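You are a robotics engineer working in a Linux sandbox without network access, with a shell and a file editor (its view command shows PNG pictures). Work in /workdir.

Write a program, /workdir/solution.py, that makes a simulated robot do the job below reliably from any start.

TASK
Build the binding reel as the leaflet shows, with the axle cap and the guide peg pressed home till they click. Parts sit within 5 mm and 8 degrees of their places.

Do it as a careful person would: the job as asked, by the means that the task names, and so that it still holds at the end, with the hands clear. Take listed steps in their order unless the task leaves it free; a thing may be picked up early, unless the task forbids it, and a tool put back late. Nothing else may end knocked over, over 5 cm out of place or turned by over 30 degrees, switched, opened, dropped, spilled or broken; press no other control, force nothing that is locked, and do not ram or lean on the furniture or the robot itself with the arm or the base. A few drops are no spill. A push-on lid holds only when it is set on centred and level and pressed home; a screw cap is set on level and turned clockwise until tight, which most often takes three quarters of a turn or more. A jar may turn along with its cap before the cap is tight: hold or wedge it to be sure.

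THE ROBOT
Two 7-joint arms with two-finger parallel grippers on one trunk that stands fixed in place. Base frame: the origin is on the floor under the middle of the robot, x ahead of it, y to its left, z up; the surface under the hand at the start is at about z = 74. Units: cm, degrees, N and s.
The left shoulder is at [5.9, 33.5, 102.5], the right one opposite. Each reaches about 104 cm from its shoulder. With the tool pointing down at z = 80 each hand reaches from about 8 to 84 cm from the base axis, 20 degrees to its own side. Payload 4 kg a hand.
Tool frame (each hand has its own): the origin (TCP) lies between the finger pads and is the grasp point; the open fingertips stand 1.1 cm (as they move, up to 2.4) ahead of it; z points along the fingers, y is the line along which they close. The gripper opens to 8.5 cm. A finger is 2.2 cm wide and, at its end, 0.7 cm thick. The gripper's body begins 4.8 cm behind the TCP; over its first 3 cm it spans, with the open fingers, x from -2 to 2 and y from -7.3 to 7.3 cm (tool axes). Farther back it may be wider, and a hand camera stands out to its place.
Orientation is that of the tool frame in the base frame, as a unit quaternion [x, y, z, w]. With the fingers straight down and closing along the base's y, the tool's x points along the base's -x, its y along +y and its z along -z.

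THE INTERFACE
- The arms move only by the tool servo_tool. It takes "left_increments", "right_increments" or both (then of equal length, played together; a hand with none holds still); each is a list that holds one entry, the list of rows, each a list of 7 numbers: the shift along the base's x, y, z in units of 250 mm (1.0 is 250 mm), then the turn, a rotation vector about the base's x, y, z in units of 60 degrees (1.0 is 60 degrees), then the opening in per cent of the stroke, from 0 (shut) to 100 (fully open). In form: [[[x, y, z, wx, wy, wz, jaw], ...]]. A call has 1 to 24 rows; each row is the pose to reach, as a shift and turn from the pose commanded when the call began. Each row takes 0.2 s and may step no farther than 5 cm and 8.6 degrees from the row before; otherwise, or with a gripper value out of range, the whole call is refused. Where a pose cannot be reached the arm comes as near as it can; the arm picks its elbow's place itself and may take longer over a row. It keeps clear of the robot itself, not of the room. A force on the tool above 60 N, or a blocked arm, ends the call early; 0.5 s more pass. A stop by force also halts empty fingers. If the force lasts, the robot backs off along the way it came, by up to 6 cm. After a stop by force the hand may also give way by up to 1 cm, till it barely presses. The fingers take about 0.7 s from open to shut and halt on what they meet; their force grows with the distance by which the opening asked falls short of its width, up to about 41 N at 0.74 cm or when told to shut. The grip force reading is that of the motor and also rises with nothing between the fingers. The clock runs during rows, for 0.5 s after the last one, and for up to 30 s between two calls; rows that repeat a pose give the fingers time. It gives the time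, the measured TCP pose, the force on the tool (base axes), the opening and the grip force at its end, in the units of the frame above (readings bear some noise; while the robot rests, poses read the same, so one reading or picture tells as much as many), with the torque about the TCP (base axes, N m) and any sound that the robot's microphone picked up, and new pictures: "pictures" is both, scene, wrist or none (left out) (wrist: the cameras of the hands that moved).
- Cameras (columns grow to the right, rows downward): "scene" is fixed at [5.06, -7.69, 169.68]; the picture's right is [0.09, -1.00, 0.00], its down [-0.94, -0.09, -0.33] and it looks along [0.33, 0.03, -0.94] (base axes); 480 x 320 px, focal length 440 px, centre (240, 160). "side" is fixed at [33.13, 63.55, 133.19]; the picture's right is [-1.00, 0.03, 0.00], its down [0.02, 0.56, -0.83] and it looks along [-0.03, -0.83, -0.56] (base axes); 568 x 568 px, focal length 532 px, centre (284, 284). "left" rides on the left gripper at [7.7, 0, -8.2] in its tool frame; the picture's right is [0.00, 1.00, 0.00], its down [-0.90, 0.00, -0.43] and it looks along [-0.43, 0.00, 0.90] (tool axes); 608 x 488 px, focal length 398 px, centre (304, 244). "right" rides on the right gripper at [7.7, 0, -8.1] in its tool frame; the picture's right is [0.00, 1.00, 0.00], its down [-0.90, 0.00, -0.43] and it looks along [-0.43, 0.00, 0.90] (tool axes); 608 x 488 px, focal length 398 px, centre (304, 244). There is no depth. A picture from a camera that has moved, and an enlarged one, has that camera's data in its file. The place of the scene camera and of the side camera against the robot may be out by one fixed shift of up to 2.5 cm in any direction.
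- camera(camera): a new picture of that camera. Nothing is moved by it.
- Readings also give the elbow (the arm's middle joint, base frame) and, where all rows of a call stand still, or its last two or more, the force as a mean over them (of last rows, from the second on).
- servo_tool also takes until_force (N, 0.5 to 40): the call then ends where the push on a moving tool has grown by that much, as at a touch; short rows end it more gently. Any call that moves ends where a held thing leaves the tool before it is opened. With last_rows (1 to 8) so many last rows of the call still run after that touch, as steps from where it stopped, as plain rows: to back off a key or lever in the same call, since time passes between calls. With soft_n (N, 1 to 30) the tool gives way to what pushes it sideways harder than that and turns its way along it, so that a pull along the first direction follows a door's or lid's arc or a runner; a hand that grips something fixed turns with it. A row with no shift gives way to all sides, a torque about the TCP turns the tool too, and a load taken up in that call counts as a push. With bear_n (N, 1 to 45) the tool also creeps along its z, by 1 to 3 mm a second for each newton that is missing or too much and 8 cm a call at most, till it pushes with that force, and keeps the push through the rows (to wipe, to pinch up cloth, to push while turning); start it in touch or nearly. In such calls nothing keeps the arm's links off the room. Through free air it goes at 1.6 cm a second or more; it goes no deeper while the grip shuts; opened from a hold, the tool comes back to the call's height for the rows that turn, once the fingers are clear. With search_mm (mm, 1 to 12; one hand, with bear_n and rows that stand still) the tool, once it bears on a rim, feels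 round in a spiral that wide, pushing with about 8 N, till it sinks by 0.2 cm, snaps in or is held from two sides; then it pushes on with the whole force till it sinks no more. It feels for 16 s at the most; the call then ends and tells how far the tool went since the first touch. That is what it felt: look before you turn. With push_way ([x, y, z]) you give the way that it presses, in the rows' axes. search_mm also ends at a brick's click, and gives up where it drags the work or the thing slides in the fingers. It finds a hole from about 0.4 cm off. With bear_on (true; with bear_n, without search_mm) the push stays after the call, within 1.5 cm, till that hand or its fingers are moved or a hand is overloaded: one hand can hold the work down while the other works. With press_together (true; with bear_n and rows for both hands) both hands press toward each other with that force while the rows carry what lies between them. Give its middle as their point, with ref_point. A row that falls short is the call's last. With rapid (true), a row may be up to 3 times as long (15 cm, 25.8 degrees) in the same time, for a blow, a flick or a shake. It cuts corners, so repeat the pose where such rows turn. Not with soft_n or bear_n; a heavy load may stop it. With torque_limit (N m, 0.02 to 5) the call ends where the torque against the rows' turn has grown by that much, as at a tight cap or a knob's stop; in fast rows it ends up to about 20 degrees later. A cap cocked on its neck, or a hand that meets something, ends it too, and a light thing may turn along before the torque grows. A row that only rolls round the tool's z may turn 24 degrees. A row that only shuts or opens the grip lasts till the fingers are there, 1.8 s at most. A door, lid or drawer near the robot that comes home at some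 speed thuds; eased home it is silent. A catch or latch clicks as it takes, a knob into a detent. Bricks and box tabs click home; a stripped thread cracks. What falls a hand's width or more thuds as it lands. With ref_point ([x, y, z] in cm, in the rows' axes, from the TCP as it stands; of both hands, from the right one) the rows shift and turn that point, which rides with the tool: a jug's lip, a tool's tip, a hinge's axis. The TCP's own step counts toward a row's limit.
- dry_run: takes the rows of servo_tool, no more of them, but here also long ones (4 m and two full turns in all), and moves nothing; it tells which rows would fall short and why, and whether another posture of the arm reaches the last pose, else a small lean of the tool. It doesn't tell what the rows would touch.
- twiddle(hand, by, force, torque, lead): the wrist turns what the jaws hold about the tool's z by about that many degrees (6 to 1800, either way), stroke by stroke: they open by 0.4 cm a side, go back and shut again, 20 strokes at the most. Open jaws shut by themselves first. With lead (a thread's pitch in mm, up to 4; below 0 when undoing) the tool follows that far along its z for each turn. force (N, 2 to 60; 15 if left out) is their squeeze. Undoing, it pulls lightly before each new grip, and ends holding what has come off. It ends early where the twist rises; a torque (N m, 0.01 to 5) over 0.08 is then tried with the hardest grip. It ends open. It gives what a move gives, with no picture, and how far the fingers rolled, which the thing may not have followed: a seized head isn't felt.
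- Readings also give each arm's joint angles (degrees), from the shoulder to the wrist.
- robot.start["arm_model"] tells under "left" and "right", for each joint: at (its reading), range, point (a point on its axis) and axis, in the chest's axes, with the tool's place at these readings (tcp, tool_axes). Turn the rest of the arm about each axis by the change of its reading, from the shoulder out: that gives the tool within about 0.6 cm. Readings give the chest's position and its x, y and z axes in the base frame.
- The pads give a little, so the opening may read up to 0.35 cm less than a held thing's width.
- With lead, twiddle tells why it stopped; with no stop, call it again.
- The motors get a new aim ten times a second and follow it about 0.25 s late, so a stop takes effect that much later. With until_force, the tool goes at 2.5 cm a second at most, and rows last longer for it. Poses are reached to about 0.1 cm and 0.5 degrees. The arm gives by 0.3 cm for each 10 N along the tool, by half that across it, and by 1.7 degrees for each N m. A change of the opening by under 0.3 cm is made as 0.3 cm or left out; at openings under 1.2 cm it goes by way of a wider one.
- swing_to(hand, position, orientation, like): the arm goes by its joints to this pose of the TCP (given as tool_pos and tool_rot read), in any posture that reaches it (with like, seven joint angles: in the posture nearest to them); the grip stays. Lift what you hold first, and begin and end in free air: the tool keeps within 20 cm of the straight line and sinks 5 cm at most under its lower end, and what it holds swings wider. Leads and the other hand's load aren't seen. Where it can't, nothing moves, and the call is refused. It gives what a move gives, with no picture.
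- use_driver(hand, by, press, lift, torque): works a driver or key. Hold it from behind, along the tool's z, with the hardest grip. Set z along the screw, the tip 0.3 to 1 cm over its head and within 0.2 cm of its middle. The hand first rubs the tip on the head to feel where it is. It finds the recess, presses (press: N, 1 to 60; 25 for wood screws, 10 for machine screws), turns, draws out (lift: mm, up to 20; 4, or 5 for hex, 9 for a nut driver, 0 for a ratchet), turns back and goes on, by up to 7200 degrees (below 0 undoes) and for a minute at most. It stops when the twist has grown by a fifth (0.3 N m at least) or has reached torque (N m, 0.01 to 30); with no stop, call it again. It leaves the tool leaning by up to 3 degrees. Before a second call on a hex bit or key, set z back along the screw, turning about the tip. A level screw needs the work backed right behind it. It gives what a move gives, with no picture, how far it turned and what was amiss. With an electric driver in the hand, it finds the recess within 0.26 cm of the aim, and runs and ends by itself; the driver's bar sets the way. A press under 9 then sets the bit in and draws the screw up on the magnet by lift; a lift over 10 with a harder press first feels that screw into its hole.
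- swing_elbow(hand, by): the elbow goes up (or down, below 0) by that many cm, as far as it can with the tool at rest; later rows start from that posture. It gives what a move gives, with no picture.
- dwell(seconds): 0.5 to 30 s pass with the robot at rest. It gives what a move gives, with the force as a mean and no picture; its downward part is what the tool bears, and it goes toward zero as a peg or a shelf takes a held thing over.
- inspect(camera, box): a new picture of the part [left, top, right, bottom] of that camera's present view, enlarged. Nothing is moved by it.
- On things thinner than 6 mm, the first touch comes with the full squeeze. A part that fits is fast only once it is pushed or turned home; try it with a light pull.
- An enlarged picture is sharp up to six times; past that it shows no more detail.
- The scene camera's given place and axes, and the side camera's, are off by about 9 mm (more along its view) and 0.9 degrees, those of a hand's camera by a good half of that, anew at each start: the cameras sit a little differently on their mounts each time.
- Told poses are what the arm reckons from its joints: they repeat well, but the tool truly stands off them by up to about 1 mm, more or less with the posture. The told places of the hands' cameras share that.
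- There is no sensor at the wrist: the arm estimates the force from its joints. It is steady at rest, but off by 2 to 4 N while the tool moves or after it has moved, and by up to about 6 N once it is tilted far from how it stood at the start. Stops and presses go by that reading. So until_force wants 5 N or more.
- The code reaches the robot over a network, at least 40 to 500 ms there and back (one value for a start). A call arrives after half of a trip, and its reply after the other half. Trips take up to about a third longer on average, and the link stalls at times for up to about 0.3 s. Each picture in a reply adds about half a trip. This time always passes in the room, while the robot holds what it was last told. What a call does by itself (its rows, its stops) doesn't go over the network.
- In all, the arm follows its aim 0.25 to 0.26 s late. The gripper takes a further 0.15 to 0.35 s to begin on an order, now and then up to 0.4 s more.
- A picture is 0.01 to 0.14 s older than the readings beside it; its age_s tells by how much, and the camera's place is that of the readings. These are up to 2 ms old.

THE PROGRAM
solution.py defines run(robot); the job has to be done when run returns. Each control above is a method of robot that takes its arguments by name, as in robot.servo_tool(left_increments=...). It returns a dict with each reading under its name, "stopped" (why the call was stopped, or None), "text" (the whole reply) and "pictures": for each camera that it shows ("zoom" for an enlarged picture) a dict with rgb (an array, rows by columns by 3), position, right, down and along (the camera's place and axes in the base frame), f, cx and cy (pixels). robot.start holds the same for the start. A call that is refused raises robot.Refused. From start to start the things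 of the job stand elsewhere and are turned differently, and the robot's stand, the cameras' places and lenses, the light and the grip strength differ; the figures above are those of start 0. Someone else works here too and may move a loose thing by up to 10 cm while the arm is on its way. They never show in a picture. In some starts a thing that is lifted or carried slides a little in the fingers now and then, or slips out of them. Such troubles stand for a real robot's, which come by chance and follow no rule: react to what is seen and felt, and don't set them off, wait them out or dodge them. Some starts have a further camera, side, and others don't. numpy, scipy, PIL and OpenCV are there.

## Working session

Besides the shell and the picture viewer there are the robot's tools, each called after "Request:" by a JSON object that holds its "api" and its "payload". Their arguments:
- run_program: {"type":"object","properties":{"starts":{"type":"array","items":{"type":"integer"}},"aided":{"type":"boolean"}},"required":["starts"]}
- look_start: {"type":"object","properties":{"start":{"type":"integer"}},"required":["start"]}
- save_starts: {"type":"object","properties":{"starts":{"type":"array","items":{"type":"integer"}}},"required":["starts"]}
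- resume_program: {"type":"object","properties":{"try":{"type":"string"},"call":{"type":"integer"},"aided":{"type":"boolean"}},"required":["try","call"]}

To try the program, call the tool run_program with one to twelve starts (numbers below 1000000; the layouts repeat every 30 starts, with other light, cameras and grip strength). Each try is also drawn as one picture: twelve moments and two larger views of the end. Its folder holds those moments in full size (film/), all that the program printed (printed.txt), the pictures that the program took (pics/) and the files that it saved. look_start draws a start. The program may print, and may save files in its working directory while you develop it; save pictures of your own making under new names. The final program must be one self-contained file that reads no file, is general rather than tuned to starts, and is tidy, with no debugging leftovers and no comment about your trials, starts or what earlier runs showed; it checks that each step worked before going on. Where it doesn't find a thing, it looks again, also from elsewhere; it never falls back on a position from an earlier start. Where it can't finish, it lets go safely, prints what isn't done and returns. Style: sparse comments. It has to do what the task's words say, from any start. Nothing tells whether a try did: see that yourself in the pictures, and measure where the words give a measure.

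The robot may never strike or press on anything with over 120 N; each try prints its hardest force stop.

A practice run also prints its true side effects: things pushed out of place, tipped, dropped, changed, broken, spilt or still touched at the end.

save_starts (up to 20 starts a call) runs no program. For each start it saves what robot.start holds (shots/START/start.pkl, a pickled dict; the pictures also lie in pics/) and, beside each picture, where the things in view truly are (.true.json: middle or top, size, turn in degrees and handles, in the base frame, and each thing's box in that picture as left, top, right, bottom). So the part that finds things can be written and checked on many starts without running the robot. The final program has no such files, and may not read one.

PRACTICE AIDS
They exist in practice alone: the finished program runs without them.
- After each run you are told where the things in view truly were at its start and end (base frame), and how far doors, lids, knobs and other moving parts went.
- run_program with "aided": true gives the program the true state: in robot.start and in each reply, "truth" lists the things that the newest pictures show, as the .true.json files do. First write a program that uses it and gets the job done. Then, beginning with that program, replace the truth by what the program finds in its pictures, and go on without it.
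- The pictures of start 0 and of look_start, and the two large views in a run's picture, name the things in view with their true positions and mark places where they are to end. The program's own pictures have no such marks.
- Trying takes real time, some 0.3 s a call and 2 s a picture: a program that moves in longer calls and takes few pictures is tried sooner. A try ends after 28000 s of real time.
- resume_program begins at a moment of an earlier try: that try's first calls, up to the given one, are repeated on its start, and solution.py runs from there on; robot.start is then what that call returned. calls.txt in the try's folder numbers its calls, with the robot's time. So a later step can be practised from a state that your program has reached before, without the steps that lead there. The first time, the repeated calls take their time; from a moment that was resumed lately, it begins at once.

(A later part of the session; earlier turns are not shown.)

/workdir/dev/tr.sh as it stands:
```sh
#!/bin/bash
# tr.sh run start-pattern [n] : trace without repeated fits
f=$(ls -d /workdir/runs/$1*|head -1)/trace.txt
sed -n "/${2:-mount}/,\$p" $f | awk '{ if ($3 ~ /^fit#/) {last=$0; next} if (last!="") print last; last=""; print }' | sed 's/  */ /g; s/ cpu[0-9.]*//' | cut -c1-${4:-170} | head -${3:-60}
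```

```bash
cd /workdir; dev/tr.sh 022_start1 "mount cap" 30; dev/tr.sh 022_start4 "mount cap" 200 150 | grep -v "settle\|reach_for" | cut -c1-140 | head -130
```

```text
 281 356.8 mount cap
 281 356.8 fetch cap
 281 356.8 plan cap P[-16. -7.5 2. ] lean180 cam-0 . (0 0.85 3.50) -> plan(left c0.0 w2.4)
 281 356.8 take cap plan(left c0.0 w2.4)
 285 364.6 travel left P[-19.1 -7.5 12.2] lean15 cam180 j [ 8 20 21 125 -32 45 -53] elbow y 21 5s
 286 364.6 fit#76 roll re:1.00/20 cap:0.94/11 | 
 286 364.6 refit roll rest . -> True
 286 364.6 fit#77 cap:0.94/11 roll re:1.00/20 | 
 288 369.2 servo {'until_force': 9} l [-17.59 -12.58 3.6 ] F[-0. 1. 1.]
 290 370.9 settle 2 ['[-1 -2 -3]/0.4']
 293 374.6 !! Missing the cap was not gripped
 302 356.1 mount cap
 302 356.1 fetch cap
 302 356.1 plan cap P[-16. -7.5 2. ] lean180 cam-0 . (0 0.85 3.50) -> plan(left c0.0 w2.4)
 302 356.1 take cap plan(left c0.0 w2.4)
 306 363.3 travel left P[-19.1 -7.5 12.2] lean15 cam180 j [ 19 22 14 120 -31 42 -71] elbow y 28 5s
 307 363.3 fit#74 roll re:1.00/20 cap:0.96/11 | 
 307 363.3 refit roll rest . -> True
 307 363.3 fit#75 cap:0.95/11 roll re:1.00/20 | 
 309 367.7 servo {'until_force': 9} l [-17.63 -12.45 3.58] F[-1. -1. 0.]
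 312 370.6 insert cap
 312 370.6 watch cap
 316 378.0 travel left P[-7.6 5. 11.2] lean15 cam180 j [ 30 38 15 93 -31 50 -86] elbow y 20 3s
 316 378.0 watch cap
 318 378.0 fit#76 base:1.00/28 upright:1.00/2 axle:0.64/6 disc:1.00/11 disc:1.00/30 roll:0.79/7 cap:0.95/15 | 
 318 378.0 measure cap 0.10 -> (3.86 0.06 0.36)
 318 378.0 align cap 1.70
 324 384.3 fit#77 base:0.99/25 upright:0.99/9 axle:0.62/3 disc:1.00/20 disc:0.97/35 roll:0.68/9 cap:0.93/13 | grip[-0.02 -0. 0.01 0.03 1.28 
 324 384.3 measure cap -> (1.68 0.04 0.88)
 324 384.3 brace .
 326 388.3 travel right P[13.1 5. 11.6] lean10 cam-0 j [ 17 34 -1 96 -12 47 -102] elbow y -27 4s
 329 391.1 servo {'until_force': 8} r [10.21 -0.03 11.65] F[1. 2. 1.]
 329 391.1 advance cap 1
 330 392.8 servo {'until_force': 8} l [-5.8 -0. 11.19] F[0. 0. 0.]
 332 392.8 fit#78 base:1.00/16 upright:1.00/0 upright:0.99/5 axle:0.55/1 disc:0.82/10 cap:1.00/6 | uprigh[-0.01 -0. 0. 0.02 -1.21 0.01] axle
 332 392.8 measure cap 0.10 -> (0.87 0.09 1.64)
 332 392.8 advance -> 0.87
 332 392.8 snap cap left
 333 394.3 servo {} l [-5.63 -0.07 11.22] F[0. 0. 0.] r [10.29 -0.01 11.64] F[1. 2. 1.]
 334 395.4 servo {} l [-5.53 -0.01 11.21] F[-1. -2. -1.] r [10.29 -0.02 11.64] F[1. 2. 1.]
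 335 396.4 servo {} l [-5.47 0.05 11.22] F[-0. -2. -1.] r [10.29 -0.02 11.64] F[1. 2. 1.]
 336 397.4 servo {} l [-5.4 -0.04 11.23] F[ 0. -1. -1.] r [10.28 -0.01 11.64] F[1. 2. 1.]
 337 398.4 servo {} l [-5.31 0.03 11.23] F[-0. -1. -1.] r [10.29 -0.02 11.64] F[1. 2. 1.]
 338 399.4 servo {} l [-5.25 -0.05 11.24] F[-1. -1. -2.] r [10.29 -0.01 11.64] F[1. 2. 1.]
 339 400.4 servo {} l [-5.14 0.01 11.22] F[-0. -0. -2.] r [10.29 -0.02 11.64] F[1. 2. 1.]
 340 401.5 servo {} l [-5.06 0.01 11.24] F[-1. -0. -1.] r [10.33 -0.02 11.63] F[1. 2. 1.]
 341 402.5 servo {} l [-5.05 0. 11.23] F[-2. -0. -1.] r [10.33 -0.02 11.64] F[2. 2. 1.]
 342 403.5 servo {} l [-5.02 0. 11.23] F[-3. -1. -1.] r [10.37 0.01 11.61] F[3. 2. 1.]
 343 404.5 servo {} l [-5.02 0.01 11.23] F[-3. -1. -1.] r [10.37 0.01 11.61] F[3. 2. 1.]
 344 405.5 servo {} l [-4.91 0.05 11.24] F[-4. -1. 0.] r [10.48 0.02 11.64] F[4. 2. 1.]
 345 406.6 servo {} l [-4.9 0.06 11.25] F[-5. -0. -0.] r [10.48 0.01 11.63] F[4. 2. 1.]
 346 407.6 servo {} l [-4.91 0.08 11.26] F[-6. 0. -2.] r [10.45 0.01 11.62] F[6. 2. 1.]
 347 408.6 servo {} l [-4.93 0.08 11.26] F[-6. 0. -1.] r [10.44 0.03 11.61] F[6. 2. 1.]
 348 409.6 servo {} l [-4.91 0.11 11.22] F[-9. 0. 1.] r [10.45 0.05 11.62] F[8. 2. 2.]
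 349 410.6 servo {} l [-4.94 0.11 11.22] F[-10. 0. 0.] r [10.37 0.04 11.59] F[9. 2. 2.]
 350 411.6 servo {} l [-4.91 0.12 11.25] F[-10. -1. 0.] r [10.4 0.03 11.57] F[10. 2. 2.]
 351 412.7 servo {} l [-4.94 0.14 11.24] F[-11. -1. 1.] r [10.36 0.04 11.57] F[11. 1. 3.]
 352 413.7 servo {} l [-4.91 0.15 11.21] F[-12. -1. 2.] r [10.38 0.03 11.62] F[11. 2. 2.]
 353 414.7 servo {} l [-4.97 0.17 11.27] F[-13. -1. 2.] r [10.34 0.06 11.58] F[13. 1. 2.]
 354 415.7 servo {} l [-4.96 0.2 11.26] F[-14. -1. 3.] r [10.33 0.05 11.58] F[14. 1. 3.]
 355 416.7 servo {} l [-4.95 0.17 11.26] F[-15. -1. 3.] r [10.34 0.04 11.57] F[14. 1. 3.]
 356 417.7 heard: snap
 356 417.7 servo {} l [-4.84 0.21 11.3 ] F[-18. -4. 5.] r [10.34 0.06 11.59] F[16. 2. 2.]
 357 419.2 servo {} l [-4.92 0.05 11.21] F[-1. 0. 1.] r [10.36 -0.01 11.64] F[2. 3. 1.]
 357 419.2 release base
 360 423.2 secure cap
 362 423.2 fit#79 base:1.00/21 disc:0.54/1 disc:0.89/29 roll:0.14/3 cap:0.94/11 | disc[-0.01 0.02 0.13 0. 0.06 -0.04] roll[-0.15 -0. -0.02 0
 362 423.2 measure cap 0.10 -> (0.19 0.02 0.17)
 362 423.2 mount peg
 362 423.2 fetch peg
 362 423.2 plan peg P[-4. -9.5 0.6] lean90 cam-0 . (0 0.82 3.45) -> plan(left c0.0 w1.8)
 362 423.2 take peg plan(left c0.0 w1.8)
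 366 431.6 travel left P[-4. -9.5 17. ] lean0 cam45 j [ 34 24 -11 101 6 55 0] elbow y 24 6s
 367 431.6 fit#81 peg hol:0.97/20 peg:0.67/11 | 
 367 431.6 refit peg holder . -> True
 367 431.6 fit#82 peg:0.89/11 peg hol:0.97/20 | 
 369 435.8 servo {'until_force': 9} l [ -4.98 -14.61 8.19] F[ 0. -1. 0.]
 373 439.5 insert peg
 373 439.5 watch peg
 378 446.9 travel left P[-3.6 -0.7 12.1] lean0 cam45 j [ 29 36 -10 91 7 54 6] elbow y 21 2s
 378 446.9 watch peg
 380 446.9 fit#86 base:0.78/38 upright:1.00/5 disc:0.96/15 disc:0.87/32 roll:0.88/12 cap:0.96/2 peg:0.93/19 | disc[-0.07 -0.02 0.03 0. -0.01
 380 446.9 measure peg 0.10 -> (3.38 0.02 1.03)
 380 446.9 align peg 1.65
 386 452.8 fit#87 base:0.89/31 upright:1.00/5 disc:0.92/13 disc:0.86/27 roll:0.82/10 peg:0.94/16 | roll[ 0.02 -0.02 0.15 0. -0.2 0.04]
 386 452.8 measure peg -> (1.62 0.07 0.39)
 394 458.4 fit#88 base:0.87/32 upright:1.00/5 disc:0.94/13 disc:0.86/27 roll:0.83/10 peg:0.94/17 | roll[ 0.02 -0.03 0.15 0. -0.25 0.06]
 394 458.4 measure peg -> (1.67 0.03 0.14)
 394 458.4 advance peg 0.60
 395 461.6 servo {'until_force': 7} l [-4.49 -5.77 9.35] F[ 1. -2. 4.]
 397 461.6 fit#89 base:0.85/32 upright:1.00/4 disc:0.94/11 disc:0.85/23 roll:0.78/6 peg:0.94/14 | roll[-0.05 -0.04 0.13 0. -0.02 0.71]
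 397 461.6 measure peg -> (0.63 0.07 0.82)
 397 461.6 advance -> 0.63
 397 461.6 snap peg left
 398 463.2 servo {} l [-4.47 -5.8 9.3 ] F[ 1. -1. 6.]
 399 464.3 servo {} l [-4.46 -5.8 9.3 ] F[ 1. -1. 6.]
 400 465.3 servo {} l [-4.45 -5.77 9.24] F[ 0. -1. 9.]
 401 466.3 servo {} l [-4.44 -5.77 9.24] F[ 0. -1. 9.]
 402 467.3 servo {} l [-4.45 -5.77 9.19] F[ 1. -1. 9.]
 403 468.3 servo {} l [-4.43 -5.73 9.18] F[ 0. -2. 10.]
 404 469.3 servo {} l [-4.43 -5.73 9.18] F[ 0. -2. 11.]
 405 470.4 servo {} l [-4.42 -5.72 9.18] F[-0. -2. 13.]
 406 471.4 servo {} l [-4.42 -5.72 9.18] F[-0. -2. 13.]
 407 472.4 servo {} l [-4.41 -5.7 9.17] F[-1. -3. 15.]
 408 473.4 servo {} l [-4.39 -5.68 9.17] F[-1. -3. 16.]
 409 474.4 servo {} l [-4.38 -5.66 9.17] F[-0. -3. 18.]
 410 475.4 servo {} l [-4.38 -5.65 9.17] F[-0. -2. 18.]
 411 476.4 servo {} l [-4.37 -5.64 9.16] F[-1. -3. 20.]
 412 477.5 servo {} l [-4.36 -5.61 9.15] F[-1. -3. 21.]
 413 478.5 servo {} l [-4.32 -5.57 9.12] F[-1. -4. 23.]
 414 479.5 servo {} l [-4.31 -5.55 9.11] F[-1. -3. 22.]
 415 480.5 servo {} l [-4.31 -5.55 9.08] F[ 1. -3. 23.]
 416 481.6 servo {} l [-4.3 -5.55 9.05] F[ 0. -3. 23.]
 417 482.6 servo {} l [-4.29 -5.53 8.91] F[ 1. -3. 23.]
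 418 483.6 servo {} l [-4.29 -5.53 8.9 ] F[ 1. -3. 23.]
 419 484.6 servo {} l [-4.28 -5.53 8.81] F[-0. -4. 23.]
 420 485.6 servo {} l [-4.25 -5.51 8.7 ] F[-0. -2. 24.]
 421 486.6 servo {} l [-4.26 -5.51 8.7 ] F[-0. -2. 24.]
 422 487.6 servo {} l [-4.26 -5.51 8.59] F[-0. -2. 24.]
 423 488.7 servo {} l [-4.25 -5.49 8.48] F[ 1. -3. 24.]
 424 489.7 servo {} l [-4.23 -5.48 8.42] F[-1. -2. 24.]
 425 490.7 servo {} l [-4.26 -5.49 8.32] F[-0. -1. 24.]
 426 491.7 servo {} l [-4.23 -5.46 8.21] F[ 1. -3. 23.]
 427 492.7 servo {} l [-4.24 -5.46 8.21] F[ 1. -3. 23.]
 428 493.7 servo {} l [-4.24 -5.47 8.09] F[-0. -2. 23.]
 429 494.7 servo {} l [-4.22 -5.48 7.99] F[-1. -2. 24.]
 430 495.8 servo {} l [-4.22 -5.46 7.86] F[ 1. -2. 23.]
 431 497.2 servo {} l [-4.45 -5.65 7.87] F[3. 0. 4.]
 431 497.2 release base
 433 500.4 secure peg
 435 500.4 fit#93 base:0.86/42 upright:1.00/2 disc:1.00/5 disc:0.97/25 roll:0.87/7 cap:1.00/1 peg:0.67/22 | peg[-0.87 0. 0.03 0. -0.37 0.22]
 435 500.4 measure peg 0.10 -> (0.02 0.03 0.37)
 435 500.4 push_home peg
 438 505.9 travel left P[-3.6 -0.7 12.8] lean0 cam62 j [32 35 -6 90 4 55 -9] elbow y 20 2s
 439 506.9 snap peg left 0.30
 440 508.1 servo {} l [-4.53 -5.8 11.13] F[0. 0. 2.]
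 441 509.1 servo {} l [-4.51 -5.78 11.13] F[0. 0. 4.]
 442 510.1 servo {} l [-4.48 -5.74 11.12] F[ 1. -0. 5.]
 443 511.1 servo {} l [-4.43 -5.7 11.12] F[ 0. -1. 8.]
 444 512.2 servo {} l [-4.44 -5.7 11.12] F[ 1. -1. 7.]
 445 513.2 servo {} l [-4.44 -5.7 11.12] F[ 1. -1. 9.]
```

```bash
cd /workdir; ls; wc -l src/*.py dev/*
```

```text
dev
pics
runs
shots
solution.py
src
start0
    218 src/a_geom.py
    366 src/b_vision.py
    206 src/c_arm.py
    240 src/d_bench.py
    456 src/e_job.py
     13 dev/NOTES.md
      0 dev/__pycache__
      4 dev/build.py
     43 dev/dims.py
      6 dev/fm.py
   1486 dev/lib.py
     75 dev/mock.py
      1 dev/mockall.sh
     18 dev/mont.py
     20 dev/ortho.py
     60 dev/probe.py
    139 dev/probe_full.py
     21 dev/tagm.py
      4 dev/tr.sh
     46 dev/vt.py
    119 dev/wrap.py
   3541 total
```

```bash
cd /workdir; cat src/a_geom.py
```

```text
"""Build the binding reel. Units are cm and degrees; poses are 4 x 4 matrices."""
from collections import namedtuple
from functools import lru_cache
from itertools import product

import cv2
import numpy as np
from numpy.linalg import inv, norm
from scipy.spatial import ConvexHull
from scipy.spatial.transform import Rotation

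X, Y, Z = np.eye(3)
RNG = np.random.default_rng(0)


# ---------------------------------------------------------------- geometry

def pose(at=(0, 0, 0), turn=(0, 0, 0)):
    T = np.eye(4)
    T[:3, :3] = Rotation.from_rotvec(turn, degrees=True).as_matrix()
    T[:3, 3] = at
    return T


def spin(axis, angle):
    return pose(turn=axis * angle)


def put(T, points):
    return np.asarray(points, float) @ np.swapaxes(T[..., :3, :3], -1, -2) + (
        T[:3, 3] if T.ndim == 2 else T[:, None, :3, 3])


def turn_of(T):
    return Rotation.from_matrix(T[:3, :3]).as_rotvec(degrees=True)


def unit(v):
    return v / (norm(v, axis=-1, keepdims=True) + 1e-12)


def angle(a, b):
    return np.degrees(np.arccos(np.clip(unit(a) @ unit(b), -1, 1)))


def turn_onto(a, b):
    return unit(np.cross(a, b)) * angle(a, b)


def yaw_of(T):
    return np.degrees(np.arctan2(T[1, 0], T[0, 0]))


def roll_of(T):
    return np.degrees(np.arctan2(T[2, 1], T[1, 1]))


def box(sx, sy, sz, x=0, y=0, z=0):
    """Corners of a box that stands on (x, y, z)."""
    return np.array([[x + i * sx / 2, y + j * sy / 2, z + k * sz]
                     for i in (-1, 1) for j in (-1, 1) for k in (0, 1)])


def ring(x, r, z=0, n=32):
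    """Circle round the x axis."""
    a = (np.arange(n) + .5) * 2 * np.pi / n
    r = r * (1 + (np.pi / n) ** 2 / 3)
    return np.c_[np.full(n, x), r * np.cos(a), z + r * np.sin(a)]


def lathe(*profile, z=0, n=32):
    return np.vstack([ring(x, r, z, n) for x, r in profile])


def oblong(x, z, sx, sy):
    return box(sx, sy, 0, x, 0, z)[[0, 2, 6, 4]]


class Shape:
    """Convex solids (points, colour) and outlines on their faces (loop, normal, colour)."""

    def __init__(self, solids, marks=(), pitch=.25, grain=.6):
        self.planes, self.balls, lines, skin, tints = [], [], [], [], []
        for points, colour in solids:
            hull = ConvexHull(points)
            normals = hull.equations[:, :3]
            self.planes.append(np.unique(hull.equations.round(5), axis=0))
            middle = (points.min(0) + points.max(0)) / 2
            self.balls.append((middle, norm(points - middle, axis=1).max()))
            for i, (corners, others) in enumerate(zip(hull.simplices, hull.neighbors)):
                for k, j in enumerate(others):
                    if j > i and normals[i] @ normals[j] < .9999:
                        a, b = points[np.delete(corners, k)]
                        lines.append((a, b, normals[i], normals[j], normals[i] + normals[j], colour))
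            faces = points[hull.simplices]
            area = norm(np.cross(faces[:, 1] - faces[:, 0], faces[:, 2] - faces[:, 0]), axis=1)
            count = 20 * int(hull.area / grain ** 2 + 4)
            chosen = faces[RNG.choice(len(faces), count, p=area / area.sum())]
            cloud = np.vstack([points[hull.vertices], np.einsum('nk,nkd->nd', RNG.dirichlet([.6] * 3, count), chosen)])
            cloud = cloud[np.unique((cloud / grain).round(), axis=0, return_index=True)[1]]
            skin.append(cloud)
            tints += [colour] * len(cloud)
        for loop, normal, colour in marks:
            for a, b in zip(loop, np.roll(loop, 1, 0)):
                lines.append((a, b, normal, normal, loop.mean(0) - (a + b) / 2, colour))
        rows = []
        for a, b, n1, n2, out, colour in lines:
            length = norm(b - a)
            count = int(length / pitch + .999)
            sharp = n1 is n2 or n1 @ n2 < .8
            rows += [[*(a + (b - a) * (k + .5) / count), *(b - a) / length, *n1, *n2, *unit(out),
                      sharp, colour, length / count] for k in range(count)]
        self.edges = np.array(rows)
        self.skin, self.tints = np.vstack(skin), np.array(tints)
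        self.solids, self.hulls = solids, [points for points, _ in solids]
        self.corners = np.vstack(self.hulls)
        self.middle = (self.corners.min(0) + self.corners.max(0)) / 2
        self.radius = norm(self.corners - self.middle, axis=1).max()

    def hides(self, points, eye, grow):
        """Which points this shape hides from the eye, all in its own frame."""
        hidden = np.zeros(len(points), bool)
        ray = eye - points
        length = norm(ray, axis=1)
        ray = ray / length[:, None]
        for planes, (middle, radius) in zip(self.planes, self.balls):
            along = np.clip(((middle - points) * ray).sum(1), 0, length)
            near = np.flatnonzero(norm(points + ray * along[:, None] - middle, axis=1) < radius + grow)
            if len(near):
                height = points[near] @ planes[:, :3].T + planes[:, 3] - grow
                rate = ray[near] @ planes[:, :3].T
                t = -height / np.where(abs(rate) < 1e-9, 1e-9, rate)
                enter = np.where(rate < 0, t, 0).max(1)
                leave = np.where(rate >= 0, t, np.inf).min(1)
                hidden[near] |= np.maximum(enter, 0) < np.minimum(leave, length[near])
        return hidden

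    def gap(self, points, limit):
        """Least distance from the points to this shape, up to a limit."""
        least = limit
        for planes, (middle, radius) in zip(self.planes, self.balls):
            near = points[norm(points - middle, axis=1) < radius + least]
            if len(near):
                least = min(least, (near @ planes[:, :3].T + planes[:, 3]).max(1).min())
        return least


class Body:
    """A shape whose pose is given in the frame of its parent: a body, a hand's name or None."""

    def __init__(self, name, shape, parent, local):
        self.name, self.shape, self.parent, self.local = name, shape, parent, local

    def world(self, tools=None):
        if isinstance(self.parent, Body):
            return self.parent.world(tools) @ self.local
        return tools[self.parent] @ self.local if self.parent else self.local

    def rest_on(self, parent, world):
        self.parent, self.local = parent, inv(parent.world()) @ world

    def chain(self):
        return [self] + (self.parent.chain() if isinstance(self.parent, Body) else [])


# ---------------------------------------------------------------- the kit

BLUE, BROWN, WOOD, TEAL, CORAL, RED, STEEL, BLACK = range(8)
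STAND_UP = spin(Y, 90)
SLOTS = (2, 7.5)
PEG_HOLE = (-4.5, -5.8, 2.6)
BORE_HEIGHT = 9.2
AXLE_HEIGHT = .6 + BORE_HEIGHT
SHAFT = 12.8


def upright_points():
    a = np.radians(np.linspace(0, 90, 7))
    side = np.vstack([[2.5, 0], np.c_[.9 + 1.6 * np.cos(a), 9.6 + 1.6 * np.sin(a)]])
    return np.array([[x, s * y, z] for x in (-.585, .585) for s in (-1, 1) for y, z in side])


def drum(half, r, bevel, n):
    return lathe((-half, r - bevel), (bevel - half, r), (half - bevel, r), (half, r - bevel), n=n)


def bores(x, r, colour, z=0):
    return [(ring(s * x, r, z, 20), s * X, colour) for s in (-1, 1)]


# Round parts lie along x; the axle's and the peg's origin is the tip, the cap opens toward +x.
SHAPES = {
    'board': Shape([(box(62, 31, .8, z=-.8), BLUE)], pitch=1, grain=2.5),
    'base': Shape([(box(20, 15, 2.6), BROWN)],
                  [(oblong(x, 2.6, 1.28, 5.07), Z, BROWN) for x in SLOTS]
                  + [(put(pose(PEG_HOLE) @ STAND_UP, ring(0, .41, n=20)), Z, BROWN)], grain=1),
    'upright holder': Shape([(box(11, 7, 1.6), WOOD)], [(oblong(x, 1.6, 1.35, 5.15), Z, WOOD) for x in (-2.8, 2.8)]),
    'axle rest': Shape([(box(11.5, 5, .8), WOOD)] + [(box(1, 2.8, 5.6, x, 0, .8), WOOD) for x in (-4.85, 4.85)]),
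    'disc holder': Shape([(box(7.5, 9, 2.6), WOOD)]),
    'roll rest': Shape([(box(15, 5, .8), WOOD)]),
    'peg holder': Shape([(box(4, 4, 2), WOOD)]),
    'leaflet': Shape([(np.array([[x, y, z] for x in (-36, 36) for y, z in ((18, 0), (26, 26), (42, 0))]), BLACK)],
                     pitch=9, grain=9),
    'table': Shape([(box(200, 200, 5, z=-5.8), WOOD)], pitch=99, grain=99),
    'upright': Shape([(upright_points(), WOOD)], bores(.585, .56, WOOD, BORE_HEIGHT)),
    'axle': Shape([(lathe((0, .32), (.24, .5), (SHAFT, .5)), STEEL),
                   (np.vstack([lathe((SHAFT, r), (13.55, r), z=z) for r, z in ((1.05, 0), (.84, -4))]), STEEL),
                   (lathe((13.55, .59), (15.9, .8), (16.55, .7), (16.8, .45), z=-4, n=20), RED)], grain=.4),
    'disc': Shape([(drum(.32, 4.45, .07, 64), TEAL)], bores(.32, .6, TEAL)),
    'roll': Shape([(drum(1.6, 2.75, .1, 48), CORAL)], bores(1.6, .83, CORAL)),
    'cap': Shape([(lathe((-1, .98), (-.94, 1.12), (-.8, 1.18), (.92, 1.18), (1, 1.1)), RED)],
                 bores(1, .5, RED)[1:], grain=.4),
    'peg': Shape([(lathe((0, .28), (-.17, .4), (-1.4, .4), n=24), WOOD),
                  (lathe((-1.4, .8), (-1.8, .8), (-2.35, .58), n=24), WOOD),
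                  (lathe((-1.8, .65), (-6.2, .65), n=24), WOOD),
                  (lathe((-5.6, .58), (-6.05, .86), (-6.4, .9), (-6.8, .83), (-7.1, .62), (-7.2, .35), n=24), WOOD)],
                 grain=.4),
}
```

```bash
cd /workdir; cat src/b_vision.py
```

```text
# ---------------------------------------------------------------- the hands' shape

def finger_reach(opening):
    return 2.4 - 1.3 * (opening / 8.5) ** 2


def slab(half, *outline):
    return np.array([[x, y, z] for x in (-half, half) for y, z in outline])


@lru_cache(None)
def fingers(opening):
    w, e = opening / 2, finger_reach(opening)
    pad = np.vstack([slab(1.1, (w, e - .3), (w + .8, e - .3), (w + 1.45, e - 1.3), (w + 1.45, e - 3.75), (w, e - 3.75)),
                     slab(.8, (w, e), (w + .7, e))])
    link = slab(1.35, (w + .2, e - 3.75), (w + 1.9, e - 3.4), (w + 3.2, e - 5), (w / 2 + 4.9, -8.7), (3.5, -9))
    knuckle = slab(1.95, (w + .2, e - 4.3), (w + .8, e - 3.85), (w + 1.4, e - 4.5), (2, -8), (.7, -7.5))
    return Shape([(part * [1, s, 1], BLACK) for s in (-1, 1) for part in (pad, link, knuckle)], pitch=9, grain=.5)


WRIST = Shape([(np.vstack([slab(1.6, (-3.8, -6.3), (3.8, -6.3)), put(STAND_UP, lathe((10, 3.8), (14, 3.8), n=12))]), BLACK),
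               (put(STAND_UP, lathe((14, 4.7), (35, 4.9), n=12)), BLACK),
               (put(pose((7.7, 0, -8.15), Y * -25.5), box(3, 4.6, 2.7, z=-2.9)), BLACK),
               (box(5, 2, 2, 6, 0, -13), BLACK)], pitch=9, grain=1.2)
CAMERA = pose((7.7, 0, -8.15), Y * -25.5) @ spin(Z, 90)


# ---------------------------------------------------------------- seeing

# Per colour: mean and spread of its warmth and of its tint toward magenta.
COLOURS = np.array([[-.265, .005, .06, .035], [.2, .01, .06, .035], [.175, -.055, .055, .025], [-.22, -.28, .09, .11],
                    [.28, .155, .06, .045], [.47, .42, .13, .13], [0, -.01, .08, .035]])


class Lens:
    """What is learnt about a hand's camera: how it sits on its mount, and its colour cast."""

    def __init__(self):
        self.local, self.cast = np.eye(4), np.zeros(2)


class View:
    """One picture, with the hands as they stood when it was taken."""

    def __init__(self, picture, lens, hand, tools, openings):
        self.rgb, self.lens, self.hand = picture['rgb'], lens, hand
        self.tools, self.openings = dict(tools), dict(openings)
        self.f, self.centre = picture['f'], np.array([picture['cx'], picture['cy']]) - .5
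        self.size = np.array(self.rgb.shape[1::-1])
        axes = np.array([picture[k] for k in ('right', 'down', 'along')]).T
        self.told = pose(picture['position'], Rotation.from_matrix(axes).as_rotvec(degrees=True))
        self.local = np.eye(4)
        self.cache = {}

    def world(self):
        return self.told @ self.lens.local @ self.local

    def project(self, points):
        q = put(inv(self.world()), points)
        return q[..., :2] / np.maximum(q[..., 2:], .1) * self.f + self.centre, q[..., 2]

    def smooth(self, blur):
        if blur not in self.cache:
            self.cache[blur] = cv2.GaussianBlur(self.rgb.astype(np.float32), (0, 0), blur)
        return self.cache[blur]

    def chroma(self, rgb):
        return np.log(rgb + 2) @ np.float32([[.5, .5], [0, -1], [-.5, .5]]) - self.lens.cast

    def likeness(self, rgb, colours):
        """0 to 1: how well each row of pixels may be of that row's colour."""
        model = COLOURS[colours][:, None]
        return 1 / (1 + (((self.chroma(rgb) - model[..., :2]) / model[..., 2:]) ** 2).sum(-1) ** 3 / 900)

    def shares(self):
        """For each pixel, the odds of each colour; black counts as none."""
        rgb = self.smooth(1.2)
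        off = (((self.chroma(rgb)[..., None, :] - COLOURS[:, :2]) / COLOURS[:, 2:]) ** 2).sum(-1)
        odds = (1 + off / 6) ** -4 / np.sqrt(COLOURS[:, 2:].prod(1))
        return odds / odds.sum(-1, keepdims=True) * np.clip(rgb.max(-1, keepdims=True) / 15 - 2, 0, 1)

    def mask(self, things):
        mask = np.zeros(self.rgb.shape[:2], np.uint8)
        for shape, T in things:
            for hull in shape.hulls:
                uv, depth = self.project(put(T, hull))
                if depth.max() > 2:
                    cv2.fillConvexPoly(mask, cv2.convexHull(uv.round().astype(np.int32)), 1)
        return cv2.dilate(mask, np.ones((3, 3))) > 0

    def blockers(self, bodies):
        found = [(b.shape, b.world(self.tools), -.03) for b in bodies]
        for hand, tool in self.tools.items():
            found.append((fingers(round(self.openings[hand], 1)), tool, .12))
            if hand != self.hand:
                found.append((WRIST, tool, .5))
        return found

    def shows(self, points, bodies):
        uv, depth = self.project(points)
        seen = (depth > 3) & (uv > 4).all(1) & (uv < self.size - 5).all(1)
        eye = self.world()[:3, 3]
        for shape, T, grow in self.blockers(bodies):
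            if seen.any():
                back = inv(T)
                seen[seen] = ~shape.hides(put(back, points[seen]), put(back, eye), grow)
        return seen


def motion(T, points):
    """How points move with a shift (cm) and a turn (degrees) of the frame T in its own axes."""
    axes = T[:3, :3].T
    swing = np.cross(axes, (points - T[:3, 3])[:, None]) * np.pi / 180
    return np.concatenate([np.broadcast_to(axes, swing.shape), swing], 1)


class Fit:
    """Moves bodies and views within their given slack till their edges lie on those in the pictures."""

    BINS = 16

    def __init__(self, views, bodies, slack, marks=(), view_slack=(.08, .12)):
        self.views, self.bodies = views, bodies
        self.shown = list(dict.fromkeys([b for b in slack if getattr(b, 'shape', None)] + list(marks)))
        slack = {**slack, **{v: np.repeat(view_slack, 3) for v in views}}
        self.frames = list(slack)
        self.slack = np.array([np.broadcast_to(slack[f], 6) for f in self.frames], float)
        for view in views:
            view.local = np.eye(4)
        self.starts = [f.local for f in self.frames]
        self.x = np.zeros(self.slack.shape)

    def apply(self):
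        for frame, start, step in zip(self.frames, self.starts, self.x * self.slack):
            frame.local = start @ pose(step[:3], step[3:])

    def rates(self, body, points, tools):
        rates = np.zeros((len(points), len(self.frames), 6, 3))
        for link in body.chain():
            if link in self.frames:
                rates[:, self.frames.index(link)] = motion(link.world(tools), points)
        return rates

    def outline(self, view, limit):
        """Visible edge points: pixel, normal, pixels per cm, rates, colour, rim or crease, weight, owner."""
        camera = view.world()
        eye, parts = camera[:3, 3], []
        for index, body in enumerate(self.shown):
            T, e = body.world(view.tools), body.shape.edges
            sight = unit(put(inv(T), eye) - e[:, :3])
            a, b = (e[:, 6:9] * sight).sum(1), (e[:, 9:12] * sight).sum(1)
            rim = a * b < 0
            e = np.c_[e, rim][rim | ((np.minimum(a, b) > .08) & (e[:, 15] > 0))]
            parts.append(np.c_[put(T, e[:, :3]), e[:, 3:6] @ T[:3, :3].T, e[:, 12:15] @ T[:3, :3].T,
                               e[:, 16:], np.full(len(e), index)])
        e = np.vstack(parts)
        e = e[view.shows(e[:, :3], self.bodies)]
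        uv, depth = view.project(e[:, :3])
        along = (view.project(e[:, :3] + e[:, 3:6] * .01)[0] - uv) * 100
        normal = unit(along)[:, ::-1] * [1, -1]
        normal *= np.where(((view.project(e[:, :3] + e[:, 6:9] * .01)[0] - uv) * normal).sum(1) < 0, -1, 1)[:, None]
        weight = norm(along, axis=1) * depth / view.f * e[:, 10] * (.7 + .3 * e[:, 11])
        owner = e[:, 12].astype(int)
        keep = np.zeros(len(e), bool)
        for index in np.unique(owner):
            mine = np.flatnonzero(owner == index)
            stride = len(mine) // limit + 1
            keep[mine[::stride]] = True
            weight[mine] *= stride
        e, uv, depth, normal, weight, owner = (v[keep] for v in (e, uv, depth, normal, weight, owner))
        slope = np.c_[normal * view.f, -((uv - view.centre) * normal).sum(1)] / depth[:, None] @ camera[:3, :3].T
        rates = np.zeros((len(e), len(self.frames), 6, 3))
        for index in np.unique(owner):
            rates[owner == index] = self.rates(self.shown[index], e[owner == index, :3], view.tools)
        for frame in (view, view.lens):
            if frame in self.frames:
                rates[:, self.frames.index(frame)] = -motion(camera, e[:, :3])
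        rates = np.einsum('nfkd,nd->nfk', rates, slope) * self.slack
        return uv, normal, view.f / depth, rates, e[:, 9].astype(int), e[:, 11], weight, owner

    def measure(self, grain, limit):
        """Edge evidence across each outline point, in bins of about `grain` cm."""
        rows = []
        for view in self.views:
            uv, normal, scale, rates, colour, rim, weight, owner = self.outline(view, limit)
            if not len(uv):
                continue
            step = max(.8, grain * np.median(scale))
            across = np.arange(-self.BINS - 3, self.BINS + 4)[:, None, None] * step * normal[:, None, None]
            aside = np.arange(-2, 3)[:, None] * max(1.5, min(step, 3)) * (normal[:, ::-1] * [1, -1])[:, None, None]
            grid = (uv[:, None, None] + across + aside).astype(np.float32).reshape(len(uv), -1, 2)
            rgb = cv2.remap(view.smooth(round(max(.7, .45 * step), 1)), grid, None, cv2.INTER_LINEAR,
                            borderMode=cv2.BORDER_REPLICATE).reshape(len(uv), -1, 5, 3).mean(2)
            jump = norm(rgb[:, 4:-2] - rgb[:, 2:-4], axis=2) / 20
            contrast = jump ** 2 * 200 / (rgb[:, 4:-2] + rgb[:, 2:-4] + 10).mean(2)
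            like = view.likeness(rgb, colour)
            inside, outside = np.maximum(like[:, :-6], like[:, 1:-5]), np.minimum(like[:, 6:], like[:, 5:-1])
            apart = 1 - .5 * outside * (rim * (colour > WOOD))[:, None]
            evidence = contrast / (contrast + .5) * (.25 + .75 * inside) * apart
            rows.append((jump, evidence, rates / step, weight, owner, np.median(scale) / step + 0 * weight))
        return [np.concatenate(column) for column in zip(*rows)]

    def search(self, grain, spread):
        """Random search, frame by frame, for the offsets with the most evidence."""
        found = self.measure(grain, 120)
        if not found:
            return
        jump, evidence, rates, weight = found[:4]
        crest = jump / (cv2.dilate(jump, np.ones((1, 5))) + 1e-6)
        table = cv2.GaussianBlur(evidence * crest ** 2, (5, 1), .8) * weight[:, None]
        offset = np.full(len(table), self.BINS + .5)
        for k in range(len(self.frames)):
            mine = np.flatnonzero(abs(rates[:, k]).sum(1) > 1e-6)
            if not len(mine):
                continue
            effect = rates[mine, k]
            sizes, axes = np.linalg.eigh(effect.T @ (effect * weight[mine, None]) / weight[mine].sum())
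            sigma = np.minimum(spread, self.BINS / 2.2 / np.sqrt(abs(sizes) + 1e-9))
            floor = np.minimum(sigma * .3, .5 / np.sqrt(abs(sizes) + 1e-9))
            elite = np.zeros((1, 6))
            for count, shrink in ((1500, 1), (800, .4), (500, .2), (300, .1), (200, 0)):
                noise = RNG.normal(size=(count, 6)) * np.maximum(sigma * shrink, floor) @ axes.T * (self.slack[k] > 0)
                tries = np.vstack([elite, elite[RNG.integers(len(elite), size=count)] + noise])
                bins = np.clip(offset[mine] + tries @ effect.T, 0, 2 * self.BINS).astype(int)
                score = table[mine, bins].sum(1) - .15 * ((self.x[k] + tries) ** 2).sum(1)
                elite = tries[np.argsort(-score)[:count // 30]]
            self.x[k] += elite[0]
            offset += rates[:, k] @ elite[0]
        self.apply()

    def polish(self, grain, window):
        """A robust least-squares step toward the nearest edges; also rates how well each body fits."""
        found = self.measure(grain, 250)
        self.quality, self.extent = ({b: 0. for b in self.shown} for _ in range(2))
        self.cover = np.eye(self.x.size)
        if not found:
            return
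        jump, evidence, rates, weight, owner, scale = found
        left, mid, right = jump[:, :-2], jump[:, 1:-1], jump[:, 2:]
        spot = np.arange(1 - self.BINS, self.BINS) + np.clip(.5 * (left - right) / (left - 2 * mid + right - 1e-6), -.5, .5)
        peaks = evidence[:, 1:-1] * np.minimum(mid, 4) ** .3 * (mid >= np.maximum(left, right))
        rates, rows = rates.reshape(len(rates), -1), np.arange(len(rates))
        noise = np.hypot(.5, .025 * scale)
        step = np.zeros(self.x.size)
        for width in (window, window * .7, window * .5):
            pull = np.exp(-.5 * ((spot - (rates @ step)[:, None]) / (width * noise[:, None])) ** 2)
            best = (peaks * pull).argmax(1)
            trust = evidence[rows, best + 1] * pull[rows, best] * weight / noise ** 2
            self.cover = inv(rates.T @ (rates * trust[:, None]) + np.eye(self.x.size))
            step = self.cover @ (rates.T @ (trust * spot[rows, best]) - self.x.ravel())
        self.x += step.reshape(-1, 6)
        self.apply()
        close = abs(spot - (rates @ step)[:, None]) < 2.5 * noise[:, None]
        match = np.minimum(2 * (evidence[:, 1:-1] * (peaks > 0) * close).max(1), 1)
        for index in np.unique(owner):
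            self.extent[self.shown[index]] = weight[owner == index].sum()
            self.quality[self.shown[index]] = np.average(match[owner == index], weights=weight[owner == index] + 1e-9)

    def run(self, grains=(.12, .05)):
        for k, grain in enumerate(grains):
            self.search(grain, 1 if k == 0 else .5)
        for grain, window in ((.04, 4), (.025, 4), (.02, 3)):
            self.polish(grain, window)
        self.score = sum(self.quality[b] * self.extent[b] ** .5 for b in self.shown) - .01 * (self.x ** 2).sum()
        return self

    def forecast(self):
        """How sure the fit would be, judged without the pictures."""
        sure = np.eye(self.x.size)
        for view in self.views:
            _, _, scale, rates, _, _, weight, _ = self.outline(view, 80)
            rates = rates.reshape(len(rates), self.x.size)
            sure += rates.T @ (rates * (.5 * weight / (.25 + (.025 * scale) ** 2))[:, None])
        self.cover = inv(sure)
        return self

    def doubt(self, body, target, point, tools):
        """Covariance of the offset between two bodies at a point."""
        point = np.array([point])
        rates = (self.rates(body, point, tools) - self.rates(target, point, tools))[0] * self.slack[..., None]
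        rates = rates.reshape(-1, 3)
        return rates.T @ self.cover @ rates


def best_fit(views, bodies, slack, marks=(), grains=(.12, .05), tries=2):
    """The best of several fits from the same beginning."""
    starts, fits = {frame: frame.local for frame in slack}, []
    for _ in range(tries):
        for frame, local in starts.items():
            frame.local = local
        fits.append(Fit(views, bodies, slack, marks).run(grains))
    best = max(fits, key=lambda fit: fit.score)
    best.apply()
    return best


class Hunt:
    """Looks for a shape by its colours, where no known body explains them."""

    def __init__(self, views, shape, known, board=None):
        self.views, self.shape, self.maps = views, shape, []
        chosen = RNG.permutation(len(shape.skin))[:90]
        self.points, tints = shape.middle + .92 * (shape.skin[chosen] - shape.middle), shape.tints[chosen]
        colours, self.layer = np.unique(tints, return_inverse=True)
        for view in views:
            odds = view.shares()
            hands = view.mask([(shape, T) for shape, T, _ in view.blockers([])])
            cover = view.mask([(b.shape, b.world(view.tools)) for b in known if b.name != 'base'])
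            layers = []
            for colour in colours:
                vote = 2 * odds[..., colour] - 1
                alike = view.mask([(b.shape, b.world(view.tools)) for b in known if colour in b.shape.tints])
                if board and colour in (WOOD, BROWN):
                    alike |= ~view.mask([(board.shape, board.world())])
                vote = np.where(alike, np.minimum(vote, .1), vote)
                vote = np.where(cover, np.maximum(vote, -.15), vote)
                layers.append(cv2.copyMakeBorder(np.where(hands, 0, vote), 1, 1, 1, 1, cv2.BORDER_CONSTANT, value=0))
            self.maps.append(np.float32(layers))

    def votes(self, points, layer):
        total = 0
        for view, maps in zip(self.views, self.maps):
            u, v = np.moveaxis(np.clip(view.project(points)[0] + 1.5, 0, view.size + 1).astype(int), -1, 0)
            total = total + maps[layer, v, u]
        return total / len(self.views)

    def score(self, poses):
        return np.concatenate([self.votes(put(part, self.points), self.layer).mean(1)
                               for part in np.array_split(poses, len(poses) // 2000 + 1)])

    def shaken(self, poses, shift, turn):
        """The poses with random shifts, and turns about their middles, in the room's axes."""
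        middles = put(poses, [self.shape.middle])[:, 0]
        turns = Rotation.from_rotvec(RNG.normal(size=middles.shape) * turn, degrees=True).as_matrix()
        poses = poses.copy()
        poses[:, :3, :3] = turns @ poses[:, :3, :3]
        poses[:, :3, 3] = middles + RNG.normal(size=middles.shape) * shift - poses[:, :3, :3] @ self.shape.middle
        return poses

    def climb(self, poses, shift, turn, count, score=None):
        """Improves the best few unlike poses by random steps; gives (score, pose), best first."""
        score = score or self.score
        order, found = poses[np.argsort(-score(poses))[:1500]], []
        for _ in range(count):
            if not len(order):
                break
            best = order[:1]
            apart = norm(put(order, self.points[:12]) - put(best, self.points[:12]), axis=2).mean(1)
            order = order[apart > .3 * self.shape.radius]
            for scale in (1, .8, .6, .45, .3, .2, .12):
                tries = self.shaken(best[RNG.integers(len(best), size=200)], scale * shift, scale * turn)
                tries = np.concatenate([best, tries])
                scores = score(tries)
                best = tries[np.argsort(-scores)[:6]]
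            found.append((scores.max(), best[0]))
        return sorted(found, key=lambda item: -item[0])

    def on_level(self, near, reach, turn, count=2, score=None):
        """Poses of the shape slid and turned on the level it stands on."""
        poses = np.repeat(near[None], 9000, 0)
        poses[:, :2, 3] += RNG.uniform(-reach, reach, (len(poses), 2))
        turns = Rotation.from_rotvec(RNG.uniform(-turn, turn, (len(poses), 1)) * Z, degrees=True)
        poses[:, :3, :3] = turns.as_matrix() @ near[:3, :3]
        return self.climb(poses, np.array([1, 1, 0]), 6 * Z, count, score)
```

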